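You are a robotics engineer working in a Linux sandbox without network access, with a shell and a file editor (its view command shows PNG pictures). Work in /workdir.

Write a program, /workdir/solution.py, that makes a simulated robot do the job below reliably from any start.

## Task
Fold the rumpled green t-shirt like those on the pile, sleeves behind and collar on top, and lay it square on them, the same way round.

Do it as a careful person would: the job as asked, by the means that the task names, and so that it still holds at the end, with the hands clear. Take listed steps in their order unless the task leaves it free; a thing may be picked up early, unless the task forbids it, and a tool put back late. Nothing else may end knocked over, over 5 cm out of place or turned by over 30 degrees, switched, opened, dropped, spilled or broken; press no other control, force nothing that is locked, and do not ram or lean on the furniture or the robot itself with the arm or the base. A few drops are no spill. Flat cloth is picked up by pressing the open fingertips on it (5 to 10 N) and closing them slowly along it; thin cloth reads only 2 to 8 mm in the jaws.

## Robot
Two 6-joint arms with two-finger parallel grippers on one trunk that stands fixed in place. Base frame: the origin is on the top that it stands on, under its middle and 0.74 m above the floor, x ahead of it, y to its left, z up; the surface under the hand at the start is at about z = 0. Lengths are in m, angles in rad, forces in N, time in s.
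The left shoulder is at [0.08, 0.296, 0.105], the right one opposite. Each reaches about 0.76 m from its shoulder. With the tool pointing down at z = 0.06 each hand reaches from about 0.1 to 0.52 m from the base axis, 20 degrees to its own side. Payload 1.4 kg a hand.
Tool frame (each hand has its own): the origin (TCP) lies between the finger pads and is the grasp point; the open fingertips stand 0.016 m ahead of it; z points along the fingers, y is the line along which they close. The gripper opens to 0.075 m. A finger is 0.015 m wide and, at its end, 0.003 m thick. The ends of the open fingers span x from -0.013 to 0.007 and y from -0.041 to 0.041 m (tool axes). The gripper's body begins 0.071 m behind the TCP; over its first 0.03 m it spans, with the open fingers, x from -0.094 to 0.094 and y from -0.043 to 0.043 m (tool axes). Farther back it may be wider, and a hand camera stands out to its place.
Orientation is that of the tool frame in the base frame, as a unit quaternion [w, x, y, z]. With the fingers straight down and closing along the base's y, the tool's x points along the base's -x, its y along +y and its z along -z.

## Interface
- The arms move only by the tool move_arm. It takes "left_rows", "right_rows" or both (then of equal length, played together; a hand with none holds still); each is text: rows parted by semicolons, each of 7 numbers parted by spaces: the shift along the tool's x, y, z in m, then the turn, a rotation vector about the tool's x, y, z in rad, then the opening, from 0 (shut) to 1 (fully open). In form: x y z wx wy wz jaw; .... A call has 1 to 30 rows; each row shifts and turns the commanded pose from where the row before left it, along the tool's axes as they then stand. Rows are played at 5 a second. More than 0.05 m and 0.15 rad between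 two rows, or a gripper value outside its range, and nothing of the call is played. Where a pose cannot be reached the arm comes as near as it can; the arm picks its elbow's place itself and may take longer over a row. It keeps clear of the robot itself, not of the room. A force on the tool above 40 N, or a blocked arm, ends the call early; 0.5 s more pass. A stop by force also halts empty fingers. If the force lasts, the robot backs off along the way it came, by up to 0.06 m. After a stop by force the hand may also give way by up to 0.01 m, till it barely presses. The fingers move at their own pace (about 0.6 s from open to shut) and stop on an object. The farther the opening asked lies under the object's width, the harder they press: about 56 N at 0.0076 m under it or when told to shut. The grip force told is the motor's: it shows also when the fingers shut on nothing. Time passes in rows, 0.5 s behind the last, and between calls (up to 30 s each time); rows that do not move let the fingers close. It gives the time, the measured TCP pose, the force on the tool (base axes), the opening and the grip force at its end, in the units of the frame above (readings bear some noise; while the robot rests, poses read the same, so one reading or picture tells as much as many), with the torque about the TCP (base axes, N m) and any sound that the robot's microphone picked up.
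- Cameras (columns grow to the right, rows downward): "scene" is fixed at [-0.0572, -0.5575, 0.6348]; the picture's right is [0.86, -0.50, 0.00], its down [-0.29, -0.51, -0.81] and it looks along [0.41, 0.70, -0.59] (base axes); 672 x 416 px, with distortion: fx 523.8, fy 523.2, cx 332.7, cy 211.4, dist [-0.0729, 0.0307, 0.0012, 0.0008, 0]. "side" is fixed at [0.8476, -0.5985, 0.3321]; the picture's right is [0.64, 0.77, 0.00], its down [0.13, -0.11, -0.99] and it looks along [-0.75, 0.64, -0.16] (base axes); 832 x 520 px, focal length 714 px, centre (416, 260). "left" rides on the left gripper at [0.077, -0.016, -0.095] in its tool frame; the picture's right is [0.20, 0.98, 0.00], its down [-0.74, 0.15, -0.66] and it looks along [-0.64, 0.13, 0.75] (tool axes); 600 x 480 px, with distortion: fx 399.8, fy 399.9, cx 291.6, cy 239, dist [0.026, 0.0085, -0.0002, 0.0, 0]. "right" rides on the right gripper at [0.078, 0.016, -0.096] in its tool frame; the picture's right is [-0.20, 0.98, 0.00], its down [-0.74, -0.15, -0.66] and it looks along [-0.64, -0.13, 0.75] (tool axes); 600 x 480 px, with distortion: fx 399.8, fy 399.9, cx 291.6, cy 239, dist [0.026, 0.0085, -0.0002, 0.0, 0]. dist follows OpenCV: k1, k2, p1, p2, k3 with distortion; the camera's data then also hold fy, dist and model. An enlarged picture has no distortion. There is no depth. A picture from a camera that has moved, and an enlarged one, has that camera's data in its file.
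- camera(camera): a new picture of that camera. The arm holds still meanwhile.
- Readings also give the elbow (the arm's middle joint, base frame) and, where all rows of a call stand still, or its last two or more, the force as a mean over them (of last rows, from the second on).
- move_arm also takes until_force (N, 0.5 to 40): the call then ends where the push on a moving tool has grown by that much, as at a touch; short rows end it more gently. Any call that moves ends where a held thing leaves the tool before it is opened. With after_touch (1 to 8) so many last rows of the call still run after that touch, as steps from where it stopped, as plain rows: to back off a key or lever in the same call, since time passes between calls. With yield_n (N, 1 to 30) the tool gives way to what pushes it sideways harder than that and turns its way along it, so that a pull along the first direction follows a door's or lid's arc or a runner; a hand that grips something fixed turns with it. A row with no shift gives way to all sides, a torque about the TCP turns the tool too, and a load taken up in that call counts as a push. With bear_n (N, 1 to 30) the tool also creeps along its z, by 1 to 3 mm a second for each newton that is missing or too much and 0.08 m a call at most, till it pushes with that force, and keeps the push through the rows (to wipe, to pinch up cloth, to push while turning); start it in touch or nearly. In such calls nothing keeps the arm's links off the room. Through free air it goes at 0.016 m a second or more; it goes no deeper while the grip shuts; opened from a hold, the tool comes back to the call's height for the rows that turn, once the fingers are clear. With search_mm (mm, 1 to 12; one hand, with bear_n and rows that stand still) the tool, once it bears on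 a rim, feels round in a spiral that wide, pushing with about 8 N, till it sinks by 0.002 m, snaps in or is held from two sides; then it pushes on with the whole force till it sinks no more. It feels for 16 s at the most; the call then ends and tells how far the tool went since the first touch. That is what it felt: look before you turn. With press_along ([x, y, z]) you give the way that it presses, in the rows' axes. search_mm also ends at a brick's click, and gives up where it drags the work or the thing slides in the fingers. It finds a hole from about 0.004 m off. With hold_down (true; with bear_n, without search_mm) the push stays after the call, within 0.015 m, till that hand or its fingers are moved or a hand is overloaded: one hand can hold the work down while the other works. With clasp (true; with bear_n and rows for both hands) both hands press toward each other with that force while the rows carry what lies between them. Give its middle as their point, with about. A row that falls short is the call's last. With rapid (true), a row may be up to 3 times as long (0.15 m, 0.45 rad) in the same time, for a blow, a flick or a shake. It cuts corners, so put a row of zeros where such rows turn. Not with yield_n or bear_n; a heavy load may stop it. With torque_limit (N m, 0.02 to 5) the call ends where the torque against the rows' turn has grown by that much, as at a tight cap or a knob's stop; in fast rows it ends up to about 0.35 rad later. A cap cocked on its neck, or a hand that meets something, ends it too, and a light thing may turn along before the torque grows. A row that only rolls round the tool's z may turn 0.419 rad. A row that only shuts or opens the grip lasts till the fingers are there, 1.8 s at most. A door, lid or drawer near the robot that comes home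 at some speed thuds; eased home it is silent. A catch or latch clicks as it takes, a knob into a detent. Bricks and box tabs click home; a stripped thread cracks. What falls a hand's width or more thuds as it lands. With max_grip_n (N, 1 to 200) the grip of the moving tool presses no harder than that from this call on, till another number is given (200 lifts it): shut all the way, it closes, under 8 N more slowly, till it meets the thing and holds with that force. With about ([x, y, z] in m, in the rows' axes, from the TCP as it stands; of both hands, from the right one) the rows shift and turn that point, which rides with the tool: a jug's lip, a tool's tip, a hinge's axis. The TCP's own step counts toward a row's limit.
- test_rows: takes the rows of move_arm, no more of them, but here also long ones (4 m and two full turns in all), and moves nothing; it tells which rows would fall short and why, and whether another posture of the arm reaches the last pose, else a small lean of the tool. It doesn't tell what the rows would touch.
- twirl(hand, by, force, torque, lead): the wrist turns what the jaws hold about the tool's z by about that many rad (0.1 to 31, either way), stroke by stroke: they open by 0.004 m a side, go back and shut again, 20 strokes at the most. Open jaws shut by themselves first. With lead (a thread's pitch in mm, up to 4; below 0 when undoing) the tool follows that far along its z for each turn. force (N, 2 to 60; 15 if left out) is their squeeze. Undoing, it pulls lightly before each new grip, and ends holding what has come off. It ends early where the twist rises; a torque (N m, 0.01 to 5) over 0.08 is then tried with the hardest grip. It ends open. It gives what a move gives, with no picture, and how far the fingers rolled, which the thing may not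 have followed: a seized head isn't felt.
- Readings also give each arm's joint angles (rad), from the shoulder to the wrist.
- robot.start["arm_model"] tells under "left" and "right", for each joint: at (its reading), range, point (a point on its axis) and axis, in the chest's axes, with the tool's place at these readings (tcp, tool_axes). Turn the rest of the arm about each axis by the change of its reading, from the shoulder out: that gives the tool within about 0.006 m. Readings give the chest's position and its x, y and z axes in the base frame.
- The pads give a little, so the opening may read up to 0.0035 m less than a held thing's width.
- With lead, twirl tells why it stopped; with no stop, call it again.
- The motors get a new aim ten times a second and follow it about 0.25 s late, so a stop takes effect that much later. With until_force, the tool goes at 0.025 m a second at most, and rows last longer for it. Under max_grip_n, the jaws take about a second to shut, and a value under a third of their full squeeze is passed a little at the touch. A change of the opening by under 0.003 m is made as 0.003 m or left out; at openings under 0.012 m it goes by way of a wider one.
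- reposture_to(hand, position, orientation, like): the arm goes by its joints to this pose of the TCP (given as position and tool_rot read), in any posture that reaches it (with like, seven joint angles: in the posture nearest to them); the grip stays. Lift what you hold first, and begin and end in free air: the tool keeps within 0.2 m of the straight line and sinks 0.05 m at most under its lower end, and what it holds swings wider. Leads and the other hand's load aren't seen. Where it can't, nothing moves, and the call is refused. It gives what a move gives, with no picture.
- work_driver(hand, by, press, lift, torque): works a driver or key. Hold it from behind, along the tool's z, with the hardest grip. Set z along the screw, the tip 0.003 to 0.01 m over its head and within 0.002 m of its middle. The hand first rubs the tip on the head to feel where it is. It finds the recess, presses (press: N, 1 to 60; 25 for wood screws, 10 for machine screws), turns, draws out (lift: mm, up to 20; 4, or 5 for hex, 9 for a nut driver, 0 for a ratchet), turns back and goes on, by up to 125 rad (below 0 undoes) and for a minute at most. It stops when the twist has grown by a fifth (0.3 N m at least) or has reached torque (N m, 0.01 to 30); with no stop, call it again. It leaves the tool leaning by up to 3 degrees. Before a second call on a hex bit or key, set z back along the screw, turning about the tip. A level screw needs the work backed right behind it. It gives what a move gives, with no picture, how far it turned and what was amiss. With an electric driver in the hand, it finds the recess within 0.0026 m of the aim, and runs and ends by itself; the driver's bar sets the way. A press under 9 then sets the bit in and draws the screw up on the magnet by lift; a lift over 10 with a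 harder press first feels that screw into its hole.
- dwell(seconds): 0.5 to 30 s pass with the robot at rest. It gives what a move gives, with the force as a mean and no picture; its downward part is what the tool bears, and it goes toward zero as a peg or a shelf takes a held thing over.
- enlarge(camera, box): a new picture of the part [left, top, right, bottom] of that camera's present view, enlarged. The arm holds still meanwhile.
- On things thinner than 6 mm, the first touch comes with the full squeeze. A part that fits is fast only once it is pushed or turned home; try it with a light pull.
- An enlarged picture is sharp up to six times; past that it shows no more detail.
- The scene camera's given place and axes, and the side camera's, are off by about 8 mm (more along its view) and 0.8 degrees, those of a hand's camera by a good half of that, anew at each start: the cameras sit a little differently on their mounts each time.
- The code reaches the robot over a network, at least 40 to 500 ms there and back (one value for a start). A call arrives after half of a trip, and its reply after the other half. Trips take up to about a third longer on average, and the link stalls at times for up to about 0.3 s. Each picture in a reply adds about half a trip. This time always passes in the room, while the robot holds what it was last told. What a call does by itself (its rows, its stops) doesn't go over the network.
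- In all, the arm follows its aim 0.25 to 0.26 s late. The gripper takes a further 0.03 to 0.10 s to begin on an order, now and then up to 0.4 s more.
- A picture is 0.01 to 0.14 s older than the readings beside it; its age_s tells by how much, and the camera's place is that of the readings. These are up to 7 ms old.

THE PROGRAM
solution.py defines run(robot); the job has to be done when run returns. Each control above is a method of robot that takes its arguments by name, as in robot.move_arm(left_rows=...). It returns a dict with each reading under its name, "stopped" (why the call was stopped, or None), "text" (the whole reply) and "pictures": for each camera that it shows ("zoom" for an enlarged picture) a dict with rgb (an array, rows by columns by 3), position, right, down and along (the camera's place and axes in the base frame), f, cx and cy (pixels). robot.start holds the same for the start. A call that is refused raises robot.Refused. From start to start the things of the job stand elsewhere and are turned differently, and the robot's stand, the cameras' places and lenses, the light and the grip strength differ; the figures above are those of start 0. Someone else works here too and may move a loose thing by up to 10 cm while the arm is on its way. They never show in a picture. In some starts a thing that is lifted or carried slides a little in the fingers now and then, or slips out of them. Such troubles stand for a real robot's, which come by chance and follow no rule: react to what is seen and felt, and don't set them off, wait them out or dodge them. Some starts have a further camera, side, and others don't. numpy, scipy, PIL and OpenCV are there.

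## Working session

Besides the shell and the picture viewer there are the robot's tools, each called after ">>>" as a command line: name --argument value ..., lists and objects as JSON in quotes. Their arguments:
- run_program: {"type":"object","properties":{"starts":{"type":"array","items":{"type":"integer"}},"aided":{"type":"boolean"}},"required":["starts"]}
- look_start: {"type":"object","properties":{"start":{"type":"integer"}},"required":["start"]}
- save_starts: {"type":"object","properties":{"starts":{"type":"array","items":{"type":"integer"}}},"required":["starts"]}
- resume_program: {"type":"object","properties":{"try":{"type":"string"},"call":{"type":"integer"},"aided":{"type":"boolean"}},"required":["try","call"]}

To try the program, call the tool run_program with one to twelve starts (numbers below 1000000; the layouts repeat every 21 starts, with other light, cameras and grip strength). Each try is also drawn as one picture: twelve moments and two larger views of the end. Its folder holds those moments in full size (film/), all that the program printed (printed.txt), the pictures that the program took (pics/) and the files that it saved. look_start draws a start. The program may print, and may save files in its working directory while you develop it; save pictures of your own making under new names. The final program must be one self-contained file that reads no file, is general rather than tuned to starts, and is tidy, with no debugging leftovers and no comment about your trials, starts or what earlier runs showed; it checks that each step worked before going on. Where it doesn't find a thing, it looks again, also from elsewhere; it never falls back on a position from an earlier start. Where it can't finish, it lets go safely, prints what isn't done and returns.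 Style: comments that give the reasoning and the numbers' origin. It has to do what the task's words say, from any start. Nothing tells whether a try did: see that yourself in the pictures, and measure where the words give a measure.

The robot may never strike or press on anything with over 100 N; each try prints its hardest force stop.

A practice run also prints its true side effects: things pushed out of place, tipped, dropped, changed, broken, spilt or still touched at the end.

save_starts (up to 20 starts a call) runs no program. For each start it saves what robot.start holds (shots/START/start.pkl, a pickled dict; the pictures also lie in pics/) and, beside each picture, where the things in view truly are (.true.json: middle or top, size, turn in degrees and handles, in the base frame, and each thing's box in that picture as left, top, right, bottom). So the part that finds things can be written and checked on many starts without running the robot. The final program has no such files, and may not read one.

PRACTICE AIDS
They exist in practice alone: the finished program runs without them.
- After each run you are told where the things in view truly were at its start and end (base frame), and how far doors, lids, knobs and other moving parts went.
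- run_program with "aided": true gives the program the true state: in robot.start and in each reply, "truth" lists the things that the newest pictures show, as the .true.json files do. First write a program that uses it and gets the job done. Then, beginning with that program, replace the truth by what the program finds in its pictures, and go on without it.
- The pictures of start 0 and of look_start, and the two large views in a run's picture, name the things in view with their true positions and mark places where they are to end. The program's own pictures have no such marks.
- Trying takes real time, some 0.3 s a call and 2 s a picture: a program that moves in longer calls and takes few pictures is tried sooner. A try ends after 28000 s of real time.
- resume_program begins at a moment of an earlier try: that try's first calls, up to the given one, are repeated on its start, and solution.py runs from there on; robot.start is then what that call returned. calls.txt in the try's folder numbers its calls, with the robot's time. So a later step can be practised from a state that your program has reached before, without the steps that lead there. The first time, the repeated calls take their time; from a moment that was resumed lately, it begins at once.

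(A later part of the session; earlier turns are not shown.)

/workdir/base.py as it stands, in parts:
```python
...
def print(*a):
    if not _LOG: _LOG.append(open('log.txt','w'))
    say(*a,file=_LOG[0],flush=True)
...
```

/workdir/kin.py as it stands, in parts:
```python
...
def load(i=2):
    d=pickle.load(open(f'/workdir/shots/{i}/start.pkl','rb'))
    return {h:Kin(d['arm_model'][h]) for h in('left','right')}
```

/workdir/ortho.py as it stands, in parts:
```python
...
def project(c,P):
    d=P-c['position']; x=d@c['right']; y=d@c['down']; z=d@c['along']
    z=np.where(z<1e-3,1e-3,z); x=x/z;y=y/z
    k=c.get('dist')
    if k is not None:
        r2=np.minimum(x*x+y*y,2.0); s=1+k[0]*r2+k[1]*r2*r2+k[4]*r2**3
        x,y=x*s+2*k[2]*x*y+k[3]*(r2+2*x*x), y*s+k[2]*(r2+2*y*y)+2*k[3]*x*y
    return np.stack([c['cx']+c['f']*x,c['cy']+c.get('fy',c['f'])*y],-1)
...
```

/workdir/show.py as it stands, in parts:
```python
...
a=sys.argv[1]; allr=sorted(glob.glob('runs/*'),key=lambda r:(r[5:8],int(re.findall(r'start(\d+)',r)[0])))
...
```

View /workdir/start0/pics/000_scene.png

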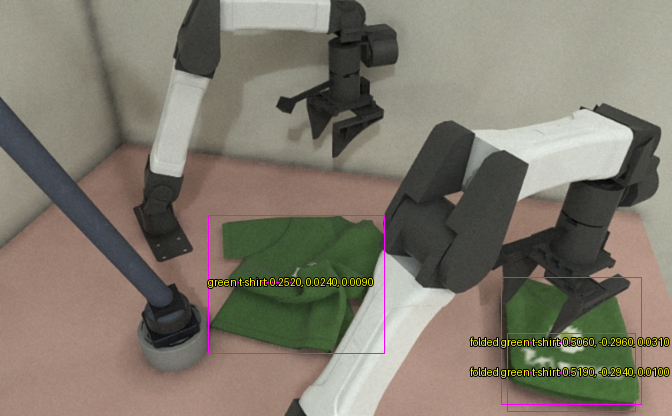

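```bash
cd /workdir; ls runs | tr '\n' ' '; echo; cat shots/0/pics/000_scene.true.json; echo; ls runs/011_start0; tail -30 runs/011_start0/log.txt; cat show.py ortho.py kin.py e7.py
```

```text
003_start0 004_start19 005_start19 006_start0 006_start10 006_start19 007_start0 007_start1 007_start10 007_start11 007_start2 007_start3 007_start4 007_start5 007_start6 007_start7 007_start8 007_start9 008_start10 008_start19 008_start3 010_start103 010_start124 010_start145 010_start166 010_start187 010_start19 010_start208 010_start229 010_start250 010_start40 010_start61 010_start82 011_start0 011_start14 011_start15 011_start19 011_start2 011_start4 011_start6 011_start9 
{"time_s": 0.0, "things": [{"name": "green t-shirt", "centre": [0.252, 0.024, 0.009], "corners": [[0.168, 0.248, 0.003], [0.054, 0.009, 0.002], [0.397, -0.131, 0.003], [0.426, 0.103, 0.007]], "top_z": 0.051, "own_corners": [[0.054, 0.009, 0.002], [0.245, -0.136, 0.002], [0.403, -0.12, 0.002], [0.18, 0.248, 0.003]], "lies_open": 0.64, "neck": [0.404, 0.105, 0.002], "box": [208, 215, 384, 353]}, {"name": "folded green t-shirt", "centre": [0.506, -0.296, 0.031], "size": [0.189, 0.229, 0.021], "yaw": -44.0, "tilt": 0, "foot_top_z": [0.021, 0.042], "box": [501, 277, 641, 404]}, {"name": "folded green t-shirt", "centre": [0.519, -0.294, 0.01], "size": [0.189, 0.229, 0.021], "yaw": -46.0, "tilt": 0, "foot_top_z": [-0.002, 0.022], "box": [507, 333, 635, 411]}]}
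calls.txt
film
film.png
log.txt
pic_003_left_high.pkl
pic_005_left_high.pkl
pic_007_left_high.pkl
pic_010_left_high.pkl
pic_012_left_high.pkl
pic_014_left_high.pkl
pic_016_left_low.pkl
pic_018_left_low.pkl
pic_020_left_low.pkl
pic_022_left_low.pkl
pic_024_left_low.pkl
pic_026_left_low.pkl
pic_030_right_high.pkl
pic_032_right_high.pkl
pic_034_right_high.pkl
pic_037_right_high.pkl
pic_039_right_high.pkl
pic_041_right_high.pkl
pic_043_right_low.pkl
pic_045_right_low.pkl
pic_047_right_low.pkl
pic_049_right_low.pkl
pic_051_right_low.pkl
pic_053_right_low.pkl
pic_055_right_pile.pkl
pic_057_right_pile.pkl
pic_059_right_pile.pkl
pic_061_scene_parked.pkl
pic_063_left_shut.pkl
pic_064_scene_shut.pkl
pic_066_right_shut.pkl
pic_067_scene_shut.pkl
pics
printed.txt
solution.py
     r [ 0.317 -0.03   0.319] err [ 0. -1. -6.] [0. 1. 1.] F [1.2, -3.4, -3.3] gap 0.0751 0.1
[40] real 2 clock 66.7 rows 22  
     r [ 0.128 -0.11   0.239] err [2. 1. 1.] [-0. -1.  0.] F [0.9, 0.7, 2.1] gap 0.0751 0.0
[42] real 1 clock 69.0 rows 6  
     r [ 0.218 -0.149  0.162] err [-2.  1.  2.] [ 0.  0. -0.] F [-1.7, -2.7, -1.8] gap 0.0751 0.1
[44] real 1 clock 71.1 rows 6  
     r [ 0.297 -0.17   0.149] err [-3. -1. -1.] [-0.  0.  0.] F [-3.7, -2.8, -1.8] gap 0.0751 0.1
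[46] real 1 clock 74.2 rows 11  
     r [ 0.22  -0.051  0.149] err [-0. -1. -1.] [ 0. -0. -0.] F [-3.3, -5.2, -3.0] gap 0.0751 0.0
[48] real 1 clock 76.1 rows 5  
     r [0.201 0.001 0.132] err [1. 1. 2.] [1. 0. 0.] F [0.3, -1.8, 1.9] gap 0.0751 0.0
[50] real 2 clock 80.5 rows 17  
     r [ 0.329 -0.1    0.089] err [-1.  0. -1.] [ 0. -0.  0.] F [-3.2, -2.3, -1.3] gap 0.0751 0.1
[52] real 1 clock 83.4 rows 10  
     r [ 0.3   -0.098  0.09 ] err [-0.  2.  0.] [ 1. -0.  1.] F [-1.4, 0.7, -0.9] gap 0.0751 0.0
[54] real 1 clock 85.5 rows 6  
     r [ 0.302 -0.298  0.167] err [ 2.  2. -3.] [-0.  0. -0.] F [0.7, 0.4, -1.0] gap 0.0751 0.2
[56] real 1 clock 87.8 rows 7  
     r [ 0.282 -0.251  0.169] err [ 2. -1. -1.] [-0.  0. -0.] F [2.8, -1.0, 1.5] gap 0.0751 0.0
   ik gave way (mm,deg) {'right': [0.0, 4.0]}
[58] real 1 clock 90.0 rows 6  
     r [ 0.25  -0.3    0.169] err [ 0. -0. -1.] [-0.  0.  1.] F [1.7, 1.4, -0.3] gap 0.0751 0.0
[60] real 1 clock 92.5 rows 8  
     r [ 0.31  -0.423  0.109] err [-1.  1.  2.] [-0. -0. -0.] F [2.1, 0.6, 2.2] gap 0.0751 0.1
[62] real 1 clock 95.0 rows 7  stopped in row 7 (left hand): the force on the tool passed its limit a
     l [0.381 0.301 0.225] err [-31.   1.  25.] [-3. -2.  5.] F [0.9, -0.6, 1.6] gap 0.0 0.0
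     >> stops so far: 1, the hardest at 40 N
[65] real 1 clock 97.2 rows 5  
     r [ 0.412 -0.3    0.204] err [ 1. -0.  4.] [ 0. -1. -1.] F [-5.6, -0.4, -5.2] gap 0.0 39.4
     >> stops so far: 1, the hardest at 40 N
import sys,glob,pickle,re
from ortho import *; from sheet import sheet
# usage: show.py runs(n = last n, or comma list) mode pattern cols
a=sys.argv[1]; allr=sorted(glob.glob('runs/*'),key=lambda r:(r[5:8],int(re.findall(r'start(\d+)',r)[0])))
runs=allr[-int(a):] if len(a)<3 else [glob.glob(f'runs/{x}*')[0] for x in a.split(',')]
mode=sys.argv[2] if len(sys.argv)>2 else 'r'
pat=sys.argv[3] if len(sys.argv)>3 else ''
ims=[];lab=[]
for run in runs:
  for f in sorted(glob.glob(run+'/pic_*.pkl')):
    if not re.search(pat,f.split('/')[-1]): continue
    r=pickle.load(open(f,'rb')); name=run[5:].replace('start','s')+' '+f.split('/')[-1][4:-4]
    for c,p in r['pictures'].items():
        if 'r' in mode: ims.append(np.ascontiguousarray(p['rgb'][...,::-1])); lab.append(name)
        if 'o' in mode:
            x1,y1,res=0.7,0.4,0.0015
            o=ortho(p,0.003,-0.02,x1,-0.5,y1,res)
            T=r.get('truth'); T=T['things'] if isinstance(T,dict) else (T or [])
            for t in T:
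                for q in t.get('own_corners',[])+([t['neck']] if 'neck' in t else []): cv2.circle(o,(int((y1-q[1])/res),int((x1-q[0])/res)),3,(0,0,255),-1)
            ims.append(o); lab.append(name)
cols=int(sys.argv[4]) if len(sys.argv)>4 else 4
W=int(sys.argv[5]) if len(sys.argv)>5 else 1600
sheet(ims,'v/a.png',cols,min(700,W//cols),lab); print(runs,len(ims))
import numpy as np, cv2, pickle, sys
def project(c,P):
    d=P-c['position']; x=d@c['right']; y=d@c['down']; z=d@c['along']
    z=np.where(z<1e-3,1e-3,z); x=x/z;y=y/z
    k=c.get('dist')
    if k is not None:
        r2=np.minimum(x*x+y*y,2.0); s=1+k[0]*r2+k[1]*r2*r2+k[4]*r2**3
        x,y=x*s+2*k[2]*x*y+k[3]*(r2+2*x*x), y*s+k[2]*(r2+2*y*y)+2*k[3]*x*y
    return np.stack([c['cx']+c['f']*x,c['cy']+c.get('fy',c['f'])*y],-1)
def ortho(c,z=0,x0=-0.2,x1=0.8,y0=-0.7,y1=0.6,res=0.002,grid=True):
    X,Y=np.meshgrid(np.arange(x1,x0,-res),np.arange(y1,y0,-res),indexing='ij')
    uv=project(c,np.stack([X,Y,np.full_like(X,z)],-1)).astype(np.float32)
    im=cv2.remap(np.ascontiguousarray(c['rgb'][...,::-1]),uv[...,0],uv[...,1],cv2.INTER_LINEAR)
    if grid:
        for x in np.arange(np.ceil(x0*10)/10,x1,0.1):
            for y in np.arange(np.ceil(y0*10)/10,y1,0.1):
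                cv2.circle(im,(int(round((y1-y)/res)),int(round((x1-x)/res))),3 if abs(x)+abs(y)<1e-6 else 1,(255,255,0),-1)
    return im
import numpy as np, pickle
from scipy.spatial.transform import Rotation as Rot
def rv(v): return Rot.from_rotvec(v).as_matrix()
class Kin:
    def __init__(s,m,chest=(0,0,0.1049)):
        k=[0,1,3,4,5,6]
        s.at=np.array(m['at'])[k]; s.rng=np.array(m['range'])[k]
        s.pt=np.array(m['point'])[k]+chest; s.ax=np.array(m['axis'])[k]; s.ax/=np.linalg.norm(s.ax,axis=1)[:,None]
        s.tcp=np.array(m['tcp'])+chest; s.R0=Rot.from_matrix(np.array(m['tool_axes']).T).as_matrix()
    def fk(s,q,full=False):
        R=np.eye(3); t=np.zeros(3); P=[];A=[]
        for i in range(6):
            P.append(R@s.pt[i]+t); A.append(R@s.ax[i])
            a=s.ax[i]; th=q[i]-s.at[i]
            K=np.array([[0,-a[2],a[1]],[a[2],0,-a[0]],[-a[1],a[0],0]])
            r=np.eye(3)+np.sin(th)*K+(1-np.cos(th))*K@K
            t=R@(s.pt[i]-r@s.pt[i])+t; R=R@r
        p=R@s.tcp+t; Rt=R@s.R0
        return (p,Rt,np.array(P),np.array(A)) if full else (p,Rt)
    def ik(s,p,R,q=None,it=60):
        q=s.at.copy() if q is None else q.copy()
        for _ in range(it):
            pc,Rc,P,A=s.fk(q,True)
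            e=np.r_[p-pc,0.2*Rot.from_matrix(R@Rc.T).as_rotvec()]
            if np.linalg.norm(e)<2e-4: break
            J=np.r_[np.cross(A,pc-P).T,0.2*A.T]
            dq=J.T@np.linalg.solve(J@J.T+1e-4*np.eye(6),e)
            q=np.clip(q+dq*min(1,0.4/np.abs(dq).max()),s.rng[:,0],s.rng[:,1])
        return q,np.linalg.norm(e)
def load(i=2):
    d=pickle.load(open(f'/workdir/shots/{i}/start.pkl','rb'))
    return {h:Kin(d['arm_model'][h]) for h in('left','right')}
def run(robot):
    b=Bot(robot); k=which_start(robot); rng=np.random.default_rng(k)
    PK={'left':[-0.3,-0.6,1.6,1.4,1.4,0.6],'right':[-0.5,-0.3,2.2,0.7,1.5,0.0]}
    for h in HANDS:
        o='left' if h=='right' else 'right'; s=S[h]
        b.play({o:b.jpath(o,PK[o])})
        for q in ([0.22,-0.4,1.42,1.44,0.85,1.95],[0.1,-0.8,1.75,1.44,0.8,1.9],[0.35,-0.1,1.15,1.44,0.95,1.9],[1.25,-0.6,1.75,1.44,2.3,-1.95],[1.2,0.1,1.25,1.44,2.3,-1.95],[0.8,-0.4,1.76,1.45,1.2,0.6]):
            b.play({h:b.jpath(h,q)}); b.pic(h,'high')
        for p,yaw,pit in (((0.22,0.15,0.16),-50,0),((0.3,0.17,0.15),-90,0),((0.22,0.05,0.15),-10,0),((0.2,0.0,0.13),20,10),((0.33,0.1,0.09),-100,10),((0.3,0.1,0.09),-30,-10)):
            b.go({h:[(V(p[0],s*p[1],p[2]),tool(s*yaw,pit))]}); b.pic(h,'low')
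        if h=='right':
            for p,yaw in (((0.3,-0.3,0.17),0),((0.28,-0.25,0.17),-45),((0.25,-0.3,0.17),-85)):
                b.go({h:[(V(*p),tool(yaw,0))]}); b.pic(h,'pile')
        b.play({h:b.jpath(h,PK[h])})
    b.pic('scene','parked')
    for h in HANDS:
        b.play({h:b.jpath(h,[0,0.2,1.3,1.3,1.57,0],0)}); b.pic(h+' scene','shut')
```

```bash
cd /workdir; grep -h "stopped in" runs/011*/log.txt; cat runs/011_start0/printed.txt | tail -5; python show.py 010_start19,010_start40,010_start61,010_start82 r "" 6 1800
```

```text
[62] real 1 clock 95.0 rows 7  stopped in row 7 (left hand): the force on the tool passed its limit a
[62] real 1 clock 118.5 rows 7  stopped in row 7 (left hand): the force on the tool passed its limit a
[62] real 1 clock 87.8 rows 7  stopped in row 7 (left hand): the arm was blocked; the commanded pose 
[62] real 1 clock 90.4 rows 7  stopped in row 7 (left hand): the force on the tool passed its limit a
[62] real 1 clock 109.5 rows 7  stopped in row 7 (left hand): the force on the tool passed its limit a
['runs/010_start19', 'runs/010_start40', 'runs/010_start61', 'runs/010_start82'] 28
```

View /workdir/runs/011_start0/film.png

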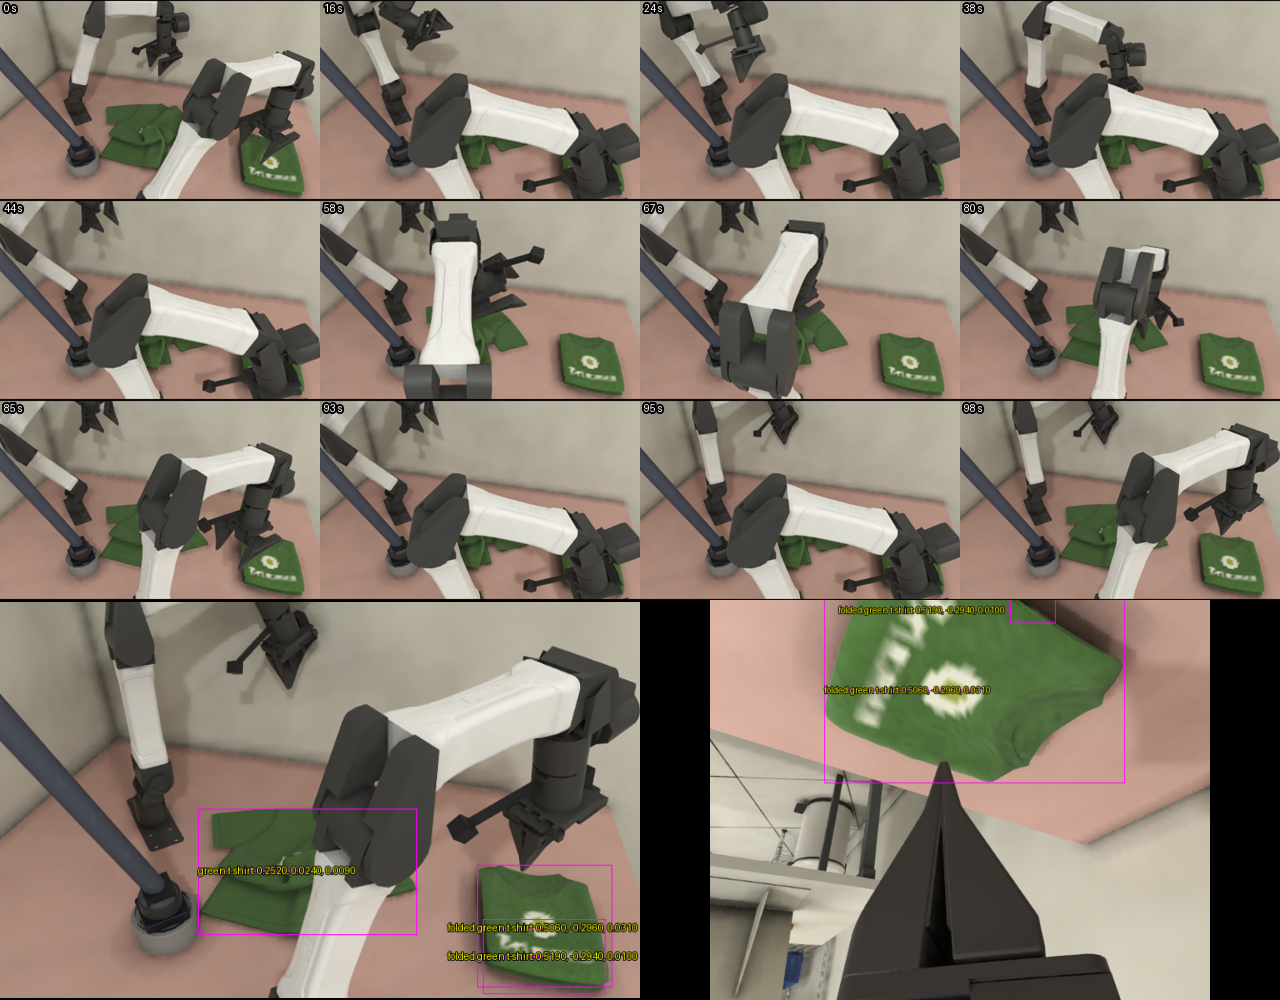

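```bash
cd /workdir; python show.py 011_start0,011_start2,011_start9,011_start19 o "(003_left|030_right)" 4 1800; python - <<'E'
import json,numpy as np
for s in range(21):
    import glob
    T=None
    for f in glob.glob(f'shots/{s}/pics/*.true.json'):
        for t in json.load(open(f))['things']:
            if t['name']=='green t-shirt': T=t
    c=np.array(T['centre']);n=np.array(T['neck']);O=np.array(T['own_corners'])
    print(s,c[:2],round(np.degrees(np.arctan2(*(n-c)[1::-1]))),'hemL',O[0,:2],'hemR',O[1,:2],'slR',O[2,:2],'slL',O[3,:2],'neck',n[:2])
E
```

```text
['runs/011_start0', 'runs/011_start2', 'runs/011_start9', 'runs/011_start19'] 8
0 [0.252 0.024] 28 hemL [0.054 0.009] hemR [ 0.245 -0.136] slR [ 0.403 -0.12 ] slL [0.18  0.248] neck [0.404 0.105]
1 [0.238 0.058] 34 hemL [0.043 0.021] hemR [ 0.248 -0.102] slR [ 0.404 -0.069] slL [0.142 0.273] neck [0.38  0.155]
2 [ 0.291 -0.058] -30 hemL [0.174 0.104] hemR [ 0.151 -0.135] slR [ 0.247 -0.262] slL [0.444 0.121] neck [ 0.44  -0.145]
3 [ 0.274 -0.023] -32 hemL [0.162 0.141] hemR [ 0.131 -0.097] slR [ 0.224 -0.226] slL [0.432 0.151] neck [ 0.42  -0.115]
4 [0.243 0.03 ] 13 hemL [0.047 0.069] hemR [ 0.193 -0.122] slR [ 0.349 -0.15 ] slL [0.233 0.265] neck [0.41  0.068]
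5 [ 0.228 -0.015] 37 hemL [ 0.035 -0.062] hemR [ 0.247 -0.174] slR [ 0.401 -0.133] slL [0.121 0.195] neck [0.365 0.09 ]
6 [0.289 0.022] 26 hemL [0.09  0.015] hemR [ 0.275 -0.137] slR [ 0.434 -0.128] slL [0.226 0.249] neck [0.444 0.097]
7 [0.238 0.024] 12 hemL [0.043 0.065] hemR [ 0.187 -0.127] slR [ 0.343 -0.156] slL [0.231 0.26 ] neck [0.407 0.06 ]
8 [ 0.244 -0.036] 42 hemL [ 0.055 -0.098] hemR [ 0.275 -0.193] slR [ 0.425 -0.14 ] slL [0.119 0.164] neck [0.371 0.08 ]
9 [ 0.221 -0.092] -24 hemL [0.087 0.056] hemR [ 0.09  -0.184] slR [ 0.199 -0.3  ] slL [0.354 0.102] neck [ 0.378 -0.162]
10 [0.291 0.029] -15 hemL [0.136 0.155] hemR [ 0.176 -0.082] slR [ 0.302 -0.179] slL [0.392 0.242] neck [ 0.457 -0.016]
11 [ 0.269 -0.09 ] 37 hemL [ 0.076 -0.136] hemR [ 0.287 -0.249] slR [ 0.441 -0.209] slL [0.163 0.12 ] neck [0.407 0.014]
12 [ 0.219 -0.058] 44 hemL [ 0.033 -0.127] hemR [ 0.256 -0.214] slR [ 0.404 -0.155] slL [0.088 0.138] neck [0.343 0.062]
13 [ 0.229 -0.064] 34 hemL [ 0.033 -0.099] hemR [ 0.238 -0.224] slR [ 0.394 -0.193] slL [0.135 0.151] neck [0.372 0.032]
14 [0.235 0.057] 13 hemL [0.039 0.095] hemR [ 0.186 -0.095] slR [ 0.343 -0.122] slL [0.224 0.293] neck [0.403 0.096]
15 [0.265 0.02 ] 27 hemL [0.066 0.007] hemR [ 0.256 -0.14 ] slR [ 0.415 -0.126] slL [0.195 0.245] neck [0.418 0.099]
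16 [0.282 0.003] -34 hemL [0.173 0.17 ] hemR [ 0.138 -0.067] slR [ 0.227 -0.199] slL [0.444 0.174] neck [ 0.425 -0.092]
17 [ 0.279 -0.172] -6 hemL [ 0.107 -0.072] hemR [ 0.182 -0.3  ] slR [ 0.322 -0.377] slL [0.347 0.054] neck [ 0.45  -0.191]
18 [ 0.208 -0.052] 29 hemL [ 0.009 -0.068] hemR [ 0.202 -0.212] slR [ 0.36  -0.195] slL [0.134 0.172] neck [0.359 0.031]
19 [0.3   0.038] -7 hemL [0.129 0.14 ] hemR [ 0.202 -0.089] slR [ 0.341 -0.167] slL [0.37  0.263] neck [0.471 0.017]
20 [0.235 0.037] 28 hemL [0.037 0.022] hemR [ 0.228 -0.123] slR [ 0.387 -0.107] slL [0.163 0.261] neck [0.387 0.118]
```

View /workdir/v/a.png

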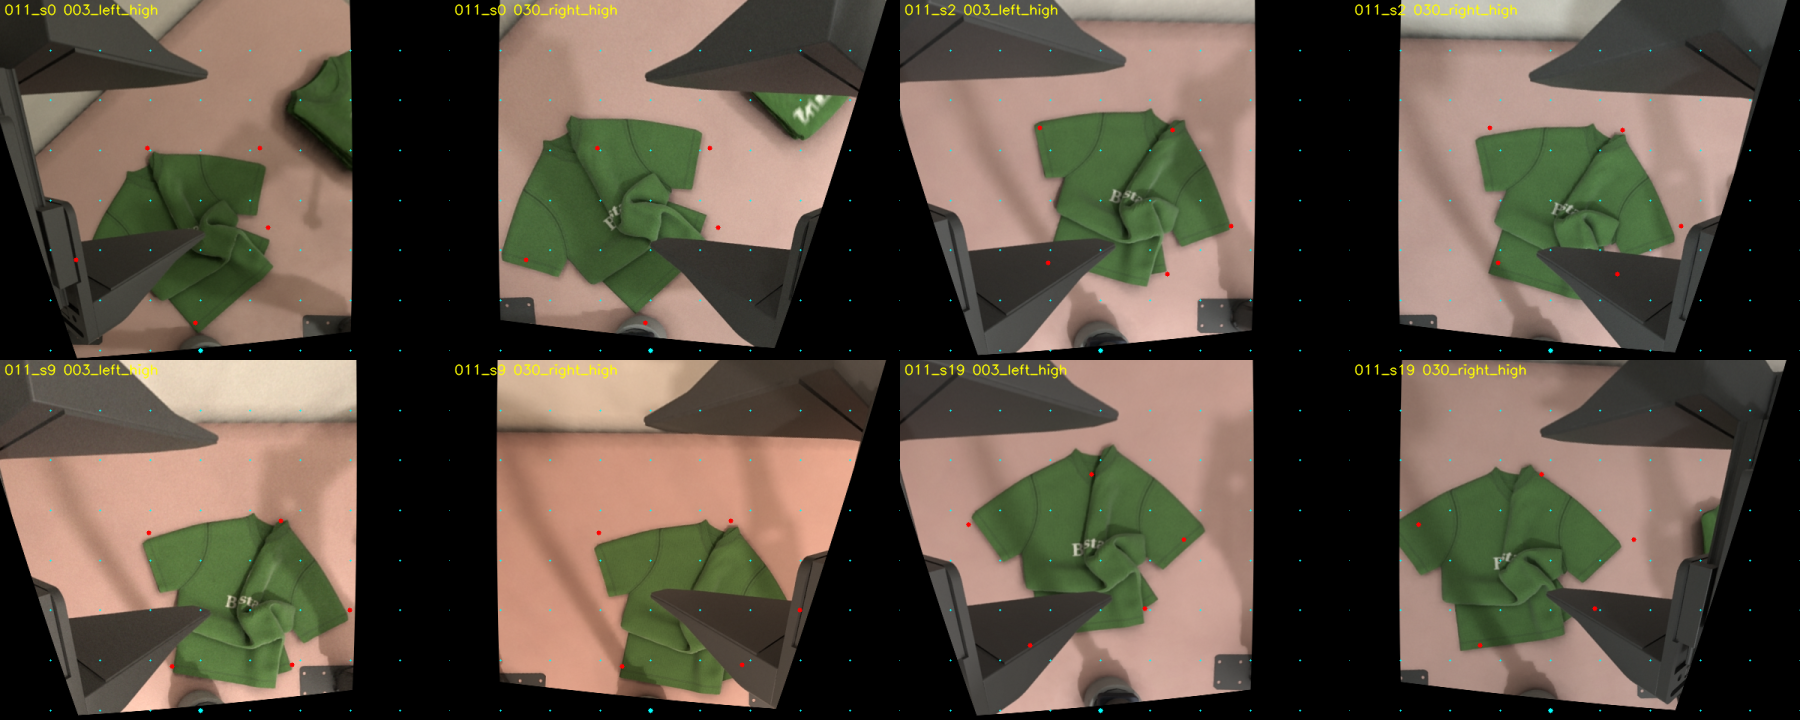

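```bash
cd /workdir; cat > t1.py <<'E'
import pickle,glob,numpy as np,cv2
from ortho import *
ims=[]
for f in ['runs/011_start19/pic_030_right_high.pkl','runs/011_start19/pic_010_left_high.pkl']:
    r=pickle.load(open(f,'rb')); p=list(r['pictures'].values())[0]
    T=r['truth']; T=T['things'] if isinstance(T,dict) else T
    t=[t for t in T if t['name']=='green t-shirt'][0]
    print(t)
    ims.append(cv2.resize(np.ascontiguousarray(p['rgb'][...,::-1]),None,fx=1.5,fy=1.5,interpolation=cv2.INTER_CUBIC))
cv2.imwrite('v/a.png',np.hstack(ims))
E
python t1.py; python show.py 011_start19,011_start0 r "(high|pile)" 6 1900; cp v/a.png v/b.png; python t1.py >/dev/null
```

```text
{'name': 'green t-shirt', 'centre': [0.3, 0.038, 0.009], 'corners': [[0.359, 0.27, 0.003], [0.129, 0.14, 0.002], [0.329, -0.172, 0.003], [0.488, 0.002, 0.007]], 'top_z': 0.051, 'own_corners': [[0.129, 0.14, 0.002], [0.202, -0.089, 0.002], [0.341, -0.167, 0.002], [0.37, 0.263, 0.003]], 'lies_open': 0.64, 'neck': [0.471, 0.017, 0.002]}
{'name': 'green t-shirt', 'centre': [0.3, 0.038, 0.009], 'corners': [[0.359, 0.27, 0.003], [0.129, 0.14, 0.002], [0.329, -0.172, 0.003], [0.488, 0.002, 0.007]], 'top_z': 0.051, 'own_corners': [[0.129, 0.14, 0.002], [0.202, -0.089, 0.002], [0.341, -0.167, 0.002], [0.37, 0.263, 0.003]], 'lies_open': 0.64, 'neck': [0.471, 0.017, 0.002]}
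['runs/011_start19', 'runs/011_start0'] 30
```

View /workdir/v/a.png

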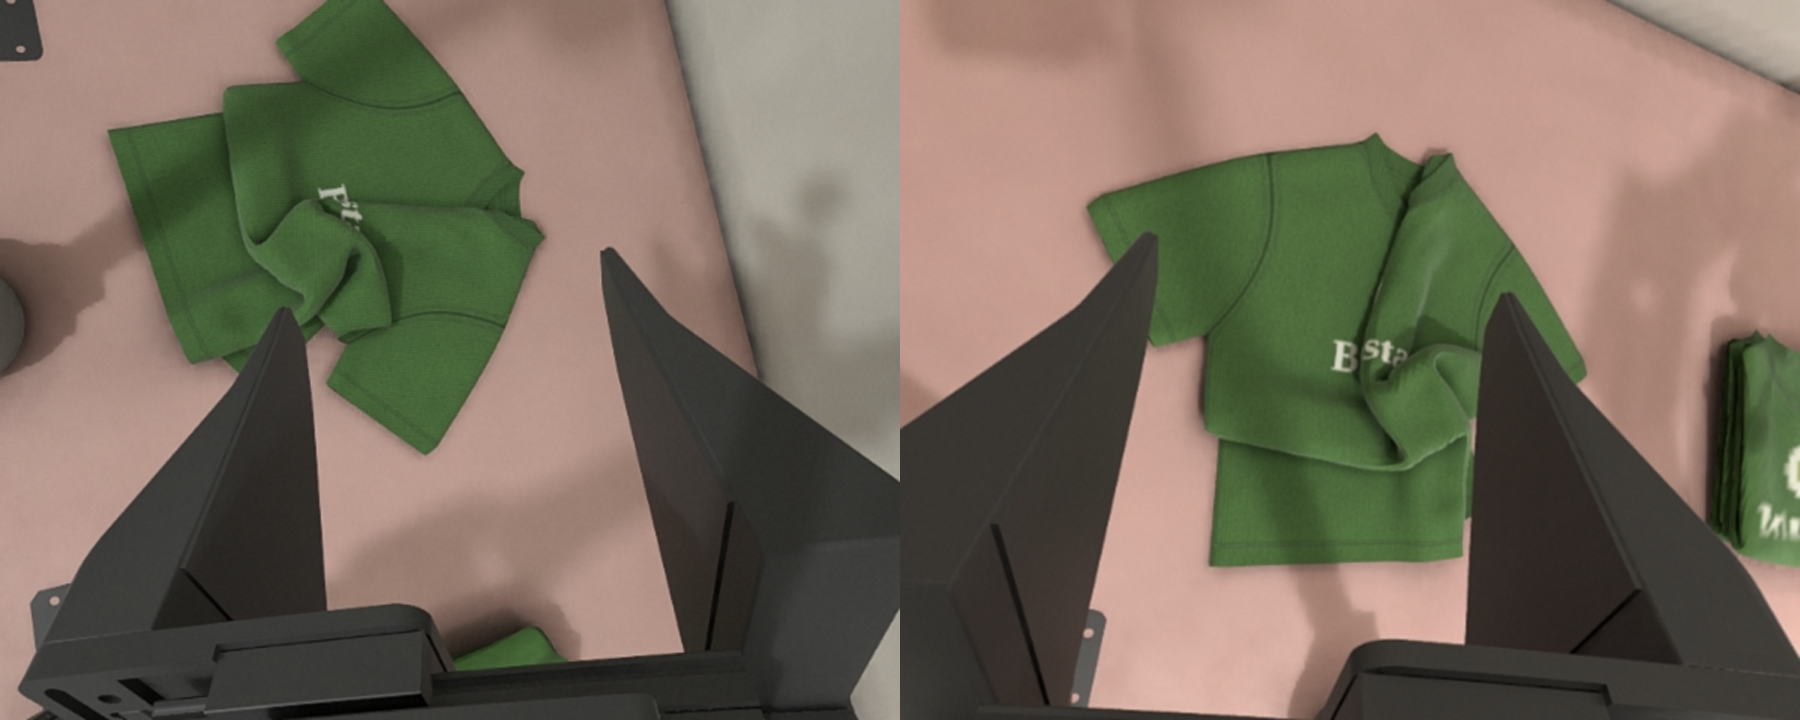

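View /workdir/v/b.png

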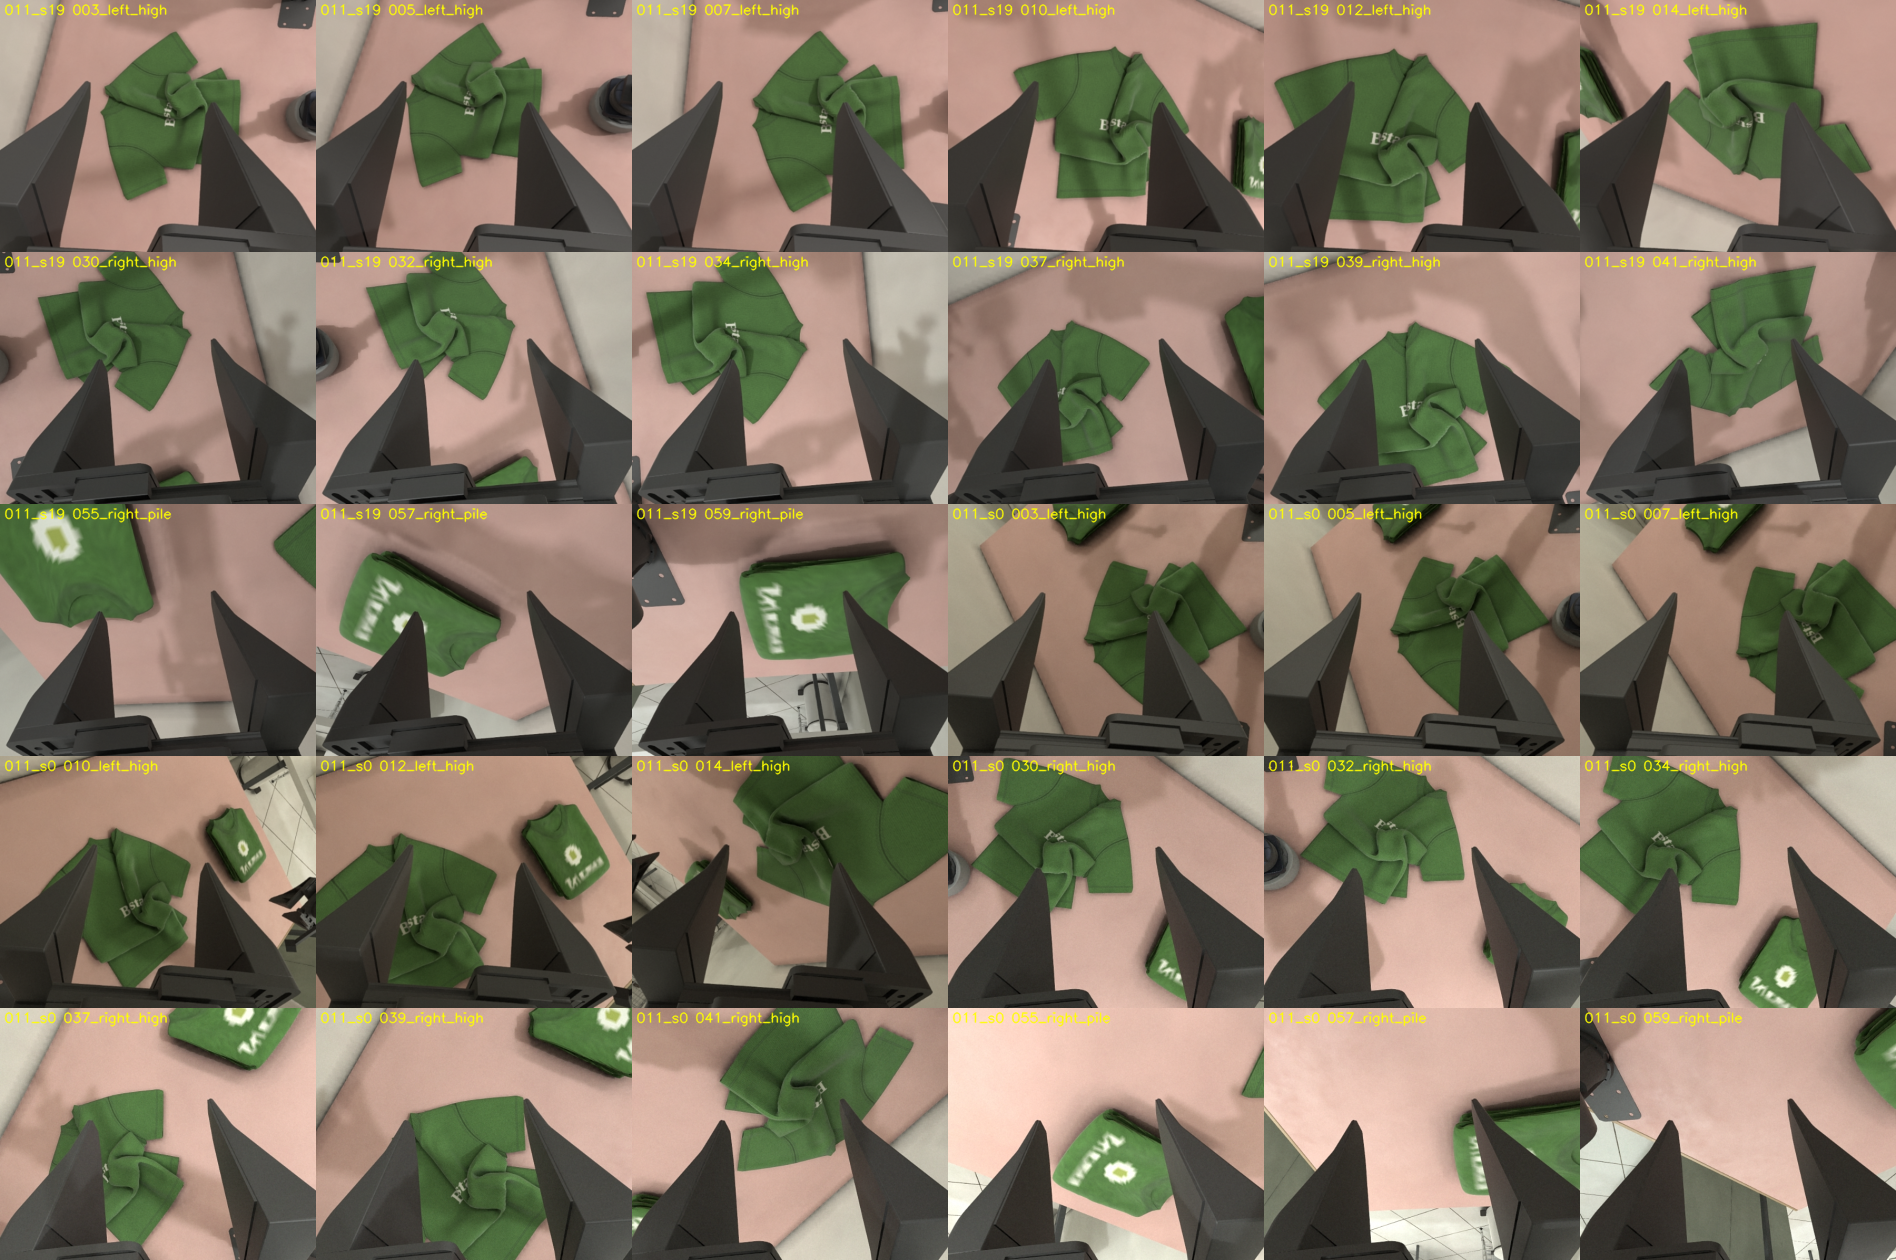

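```bash
cd /workdir; cat > t1.py <<'E'
import pickle,glob,numpy as np,cv2
from ortho import *
from scipy.optimize import least_squares
from scipy.spatial.transform import Rotation as Rot
r=pickle.load(open('runs/011_start19/pic_010_left_high.pkl','rb')); p=list(r['pictures'].values())[0]
T=r['truth']; T=T['things'] if isinstance(T,dict) else T
t=[t for t in T if t['name']=='green t-shirt'][0]
O=np.array(t['own_corners'])
uv=(np.array([[1211-900,566],[1468-900,518],[1586-900,372],[1088-900,205]])+0.5)/1.5-0.5
def cam(x):
    R=Rot.from_rotvec(x[:3]).as_matrix(); c=dict(p)
    for k in('right','down','along'): c[k]=R@np.array(p[k])
    c['position']=np.array(p['position'])+x[3:]; return c
s=least_squares(lambda x:np.r_[(project(cam(x),O)-uv).ravel(),x[3:]/0.01],np.zeros(6)); print(s.x,s.fun.round(1))
c=cam(s.x)
C=np.array(t['centre']);n=np.array(t['neck']); a=np.arctan2(*(n-C)[1::-1])
res=0.0006; xs=np.arange(0.24,-0.24,-res); ys=np.arange(0.28,-0.28,-res)
X,Y=np.meshgrid(xs,ys,indexing='ij')
P=np.stack([C[0]+X*np.cos(a)-Y*np.sin(a),C[1]+X*np.sin(a)+Y*np.cos(a),X*0+0.003],-1)
u=project(c,P).astype(np.float32); im=cv2.remap(np.ascontiguousarray(p['rgb'][...,::-1]),u[...,0],u[...,1],cv2.INTER_CUBIC)
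for x in np.arange(-0.2,0.21,0.05):
  for y in np.arange(-0.25,0.26,0.05):
    q=(int((0.28-y)/res),int((0.24-x)/res)); cv2.circle(im,q,2,(255,255,0),-1)
    if abs(y-0.25)<1e-6: cv2.putText(im,f'{x:.2f}',q,0,0.5,(255,0,0))
    if abs(x-0.2)<1e-6: cv2.putText(im,f'{y:.2f}',q,0,0.5,(255,0,0))
cv2.imwrite('v/a.png',im)
E
python t1.py
```

```text
[ 0.07202613  0.12227801 -0.01018556  0.06688137 -0.00524897 -0.00249125] [-8.1  2.6  7.2 -5.1 -3.2  0.   4.3  0.9  6.7 -0.5 -0.2]
```

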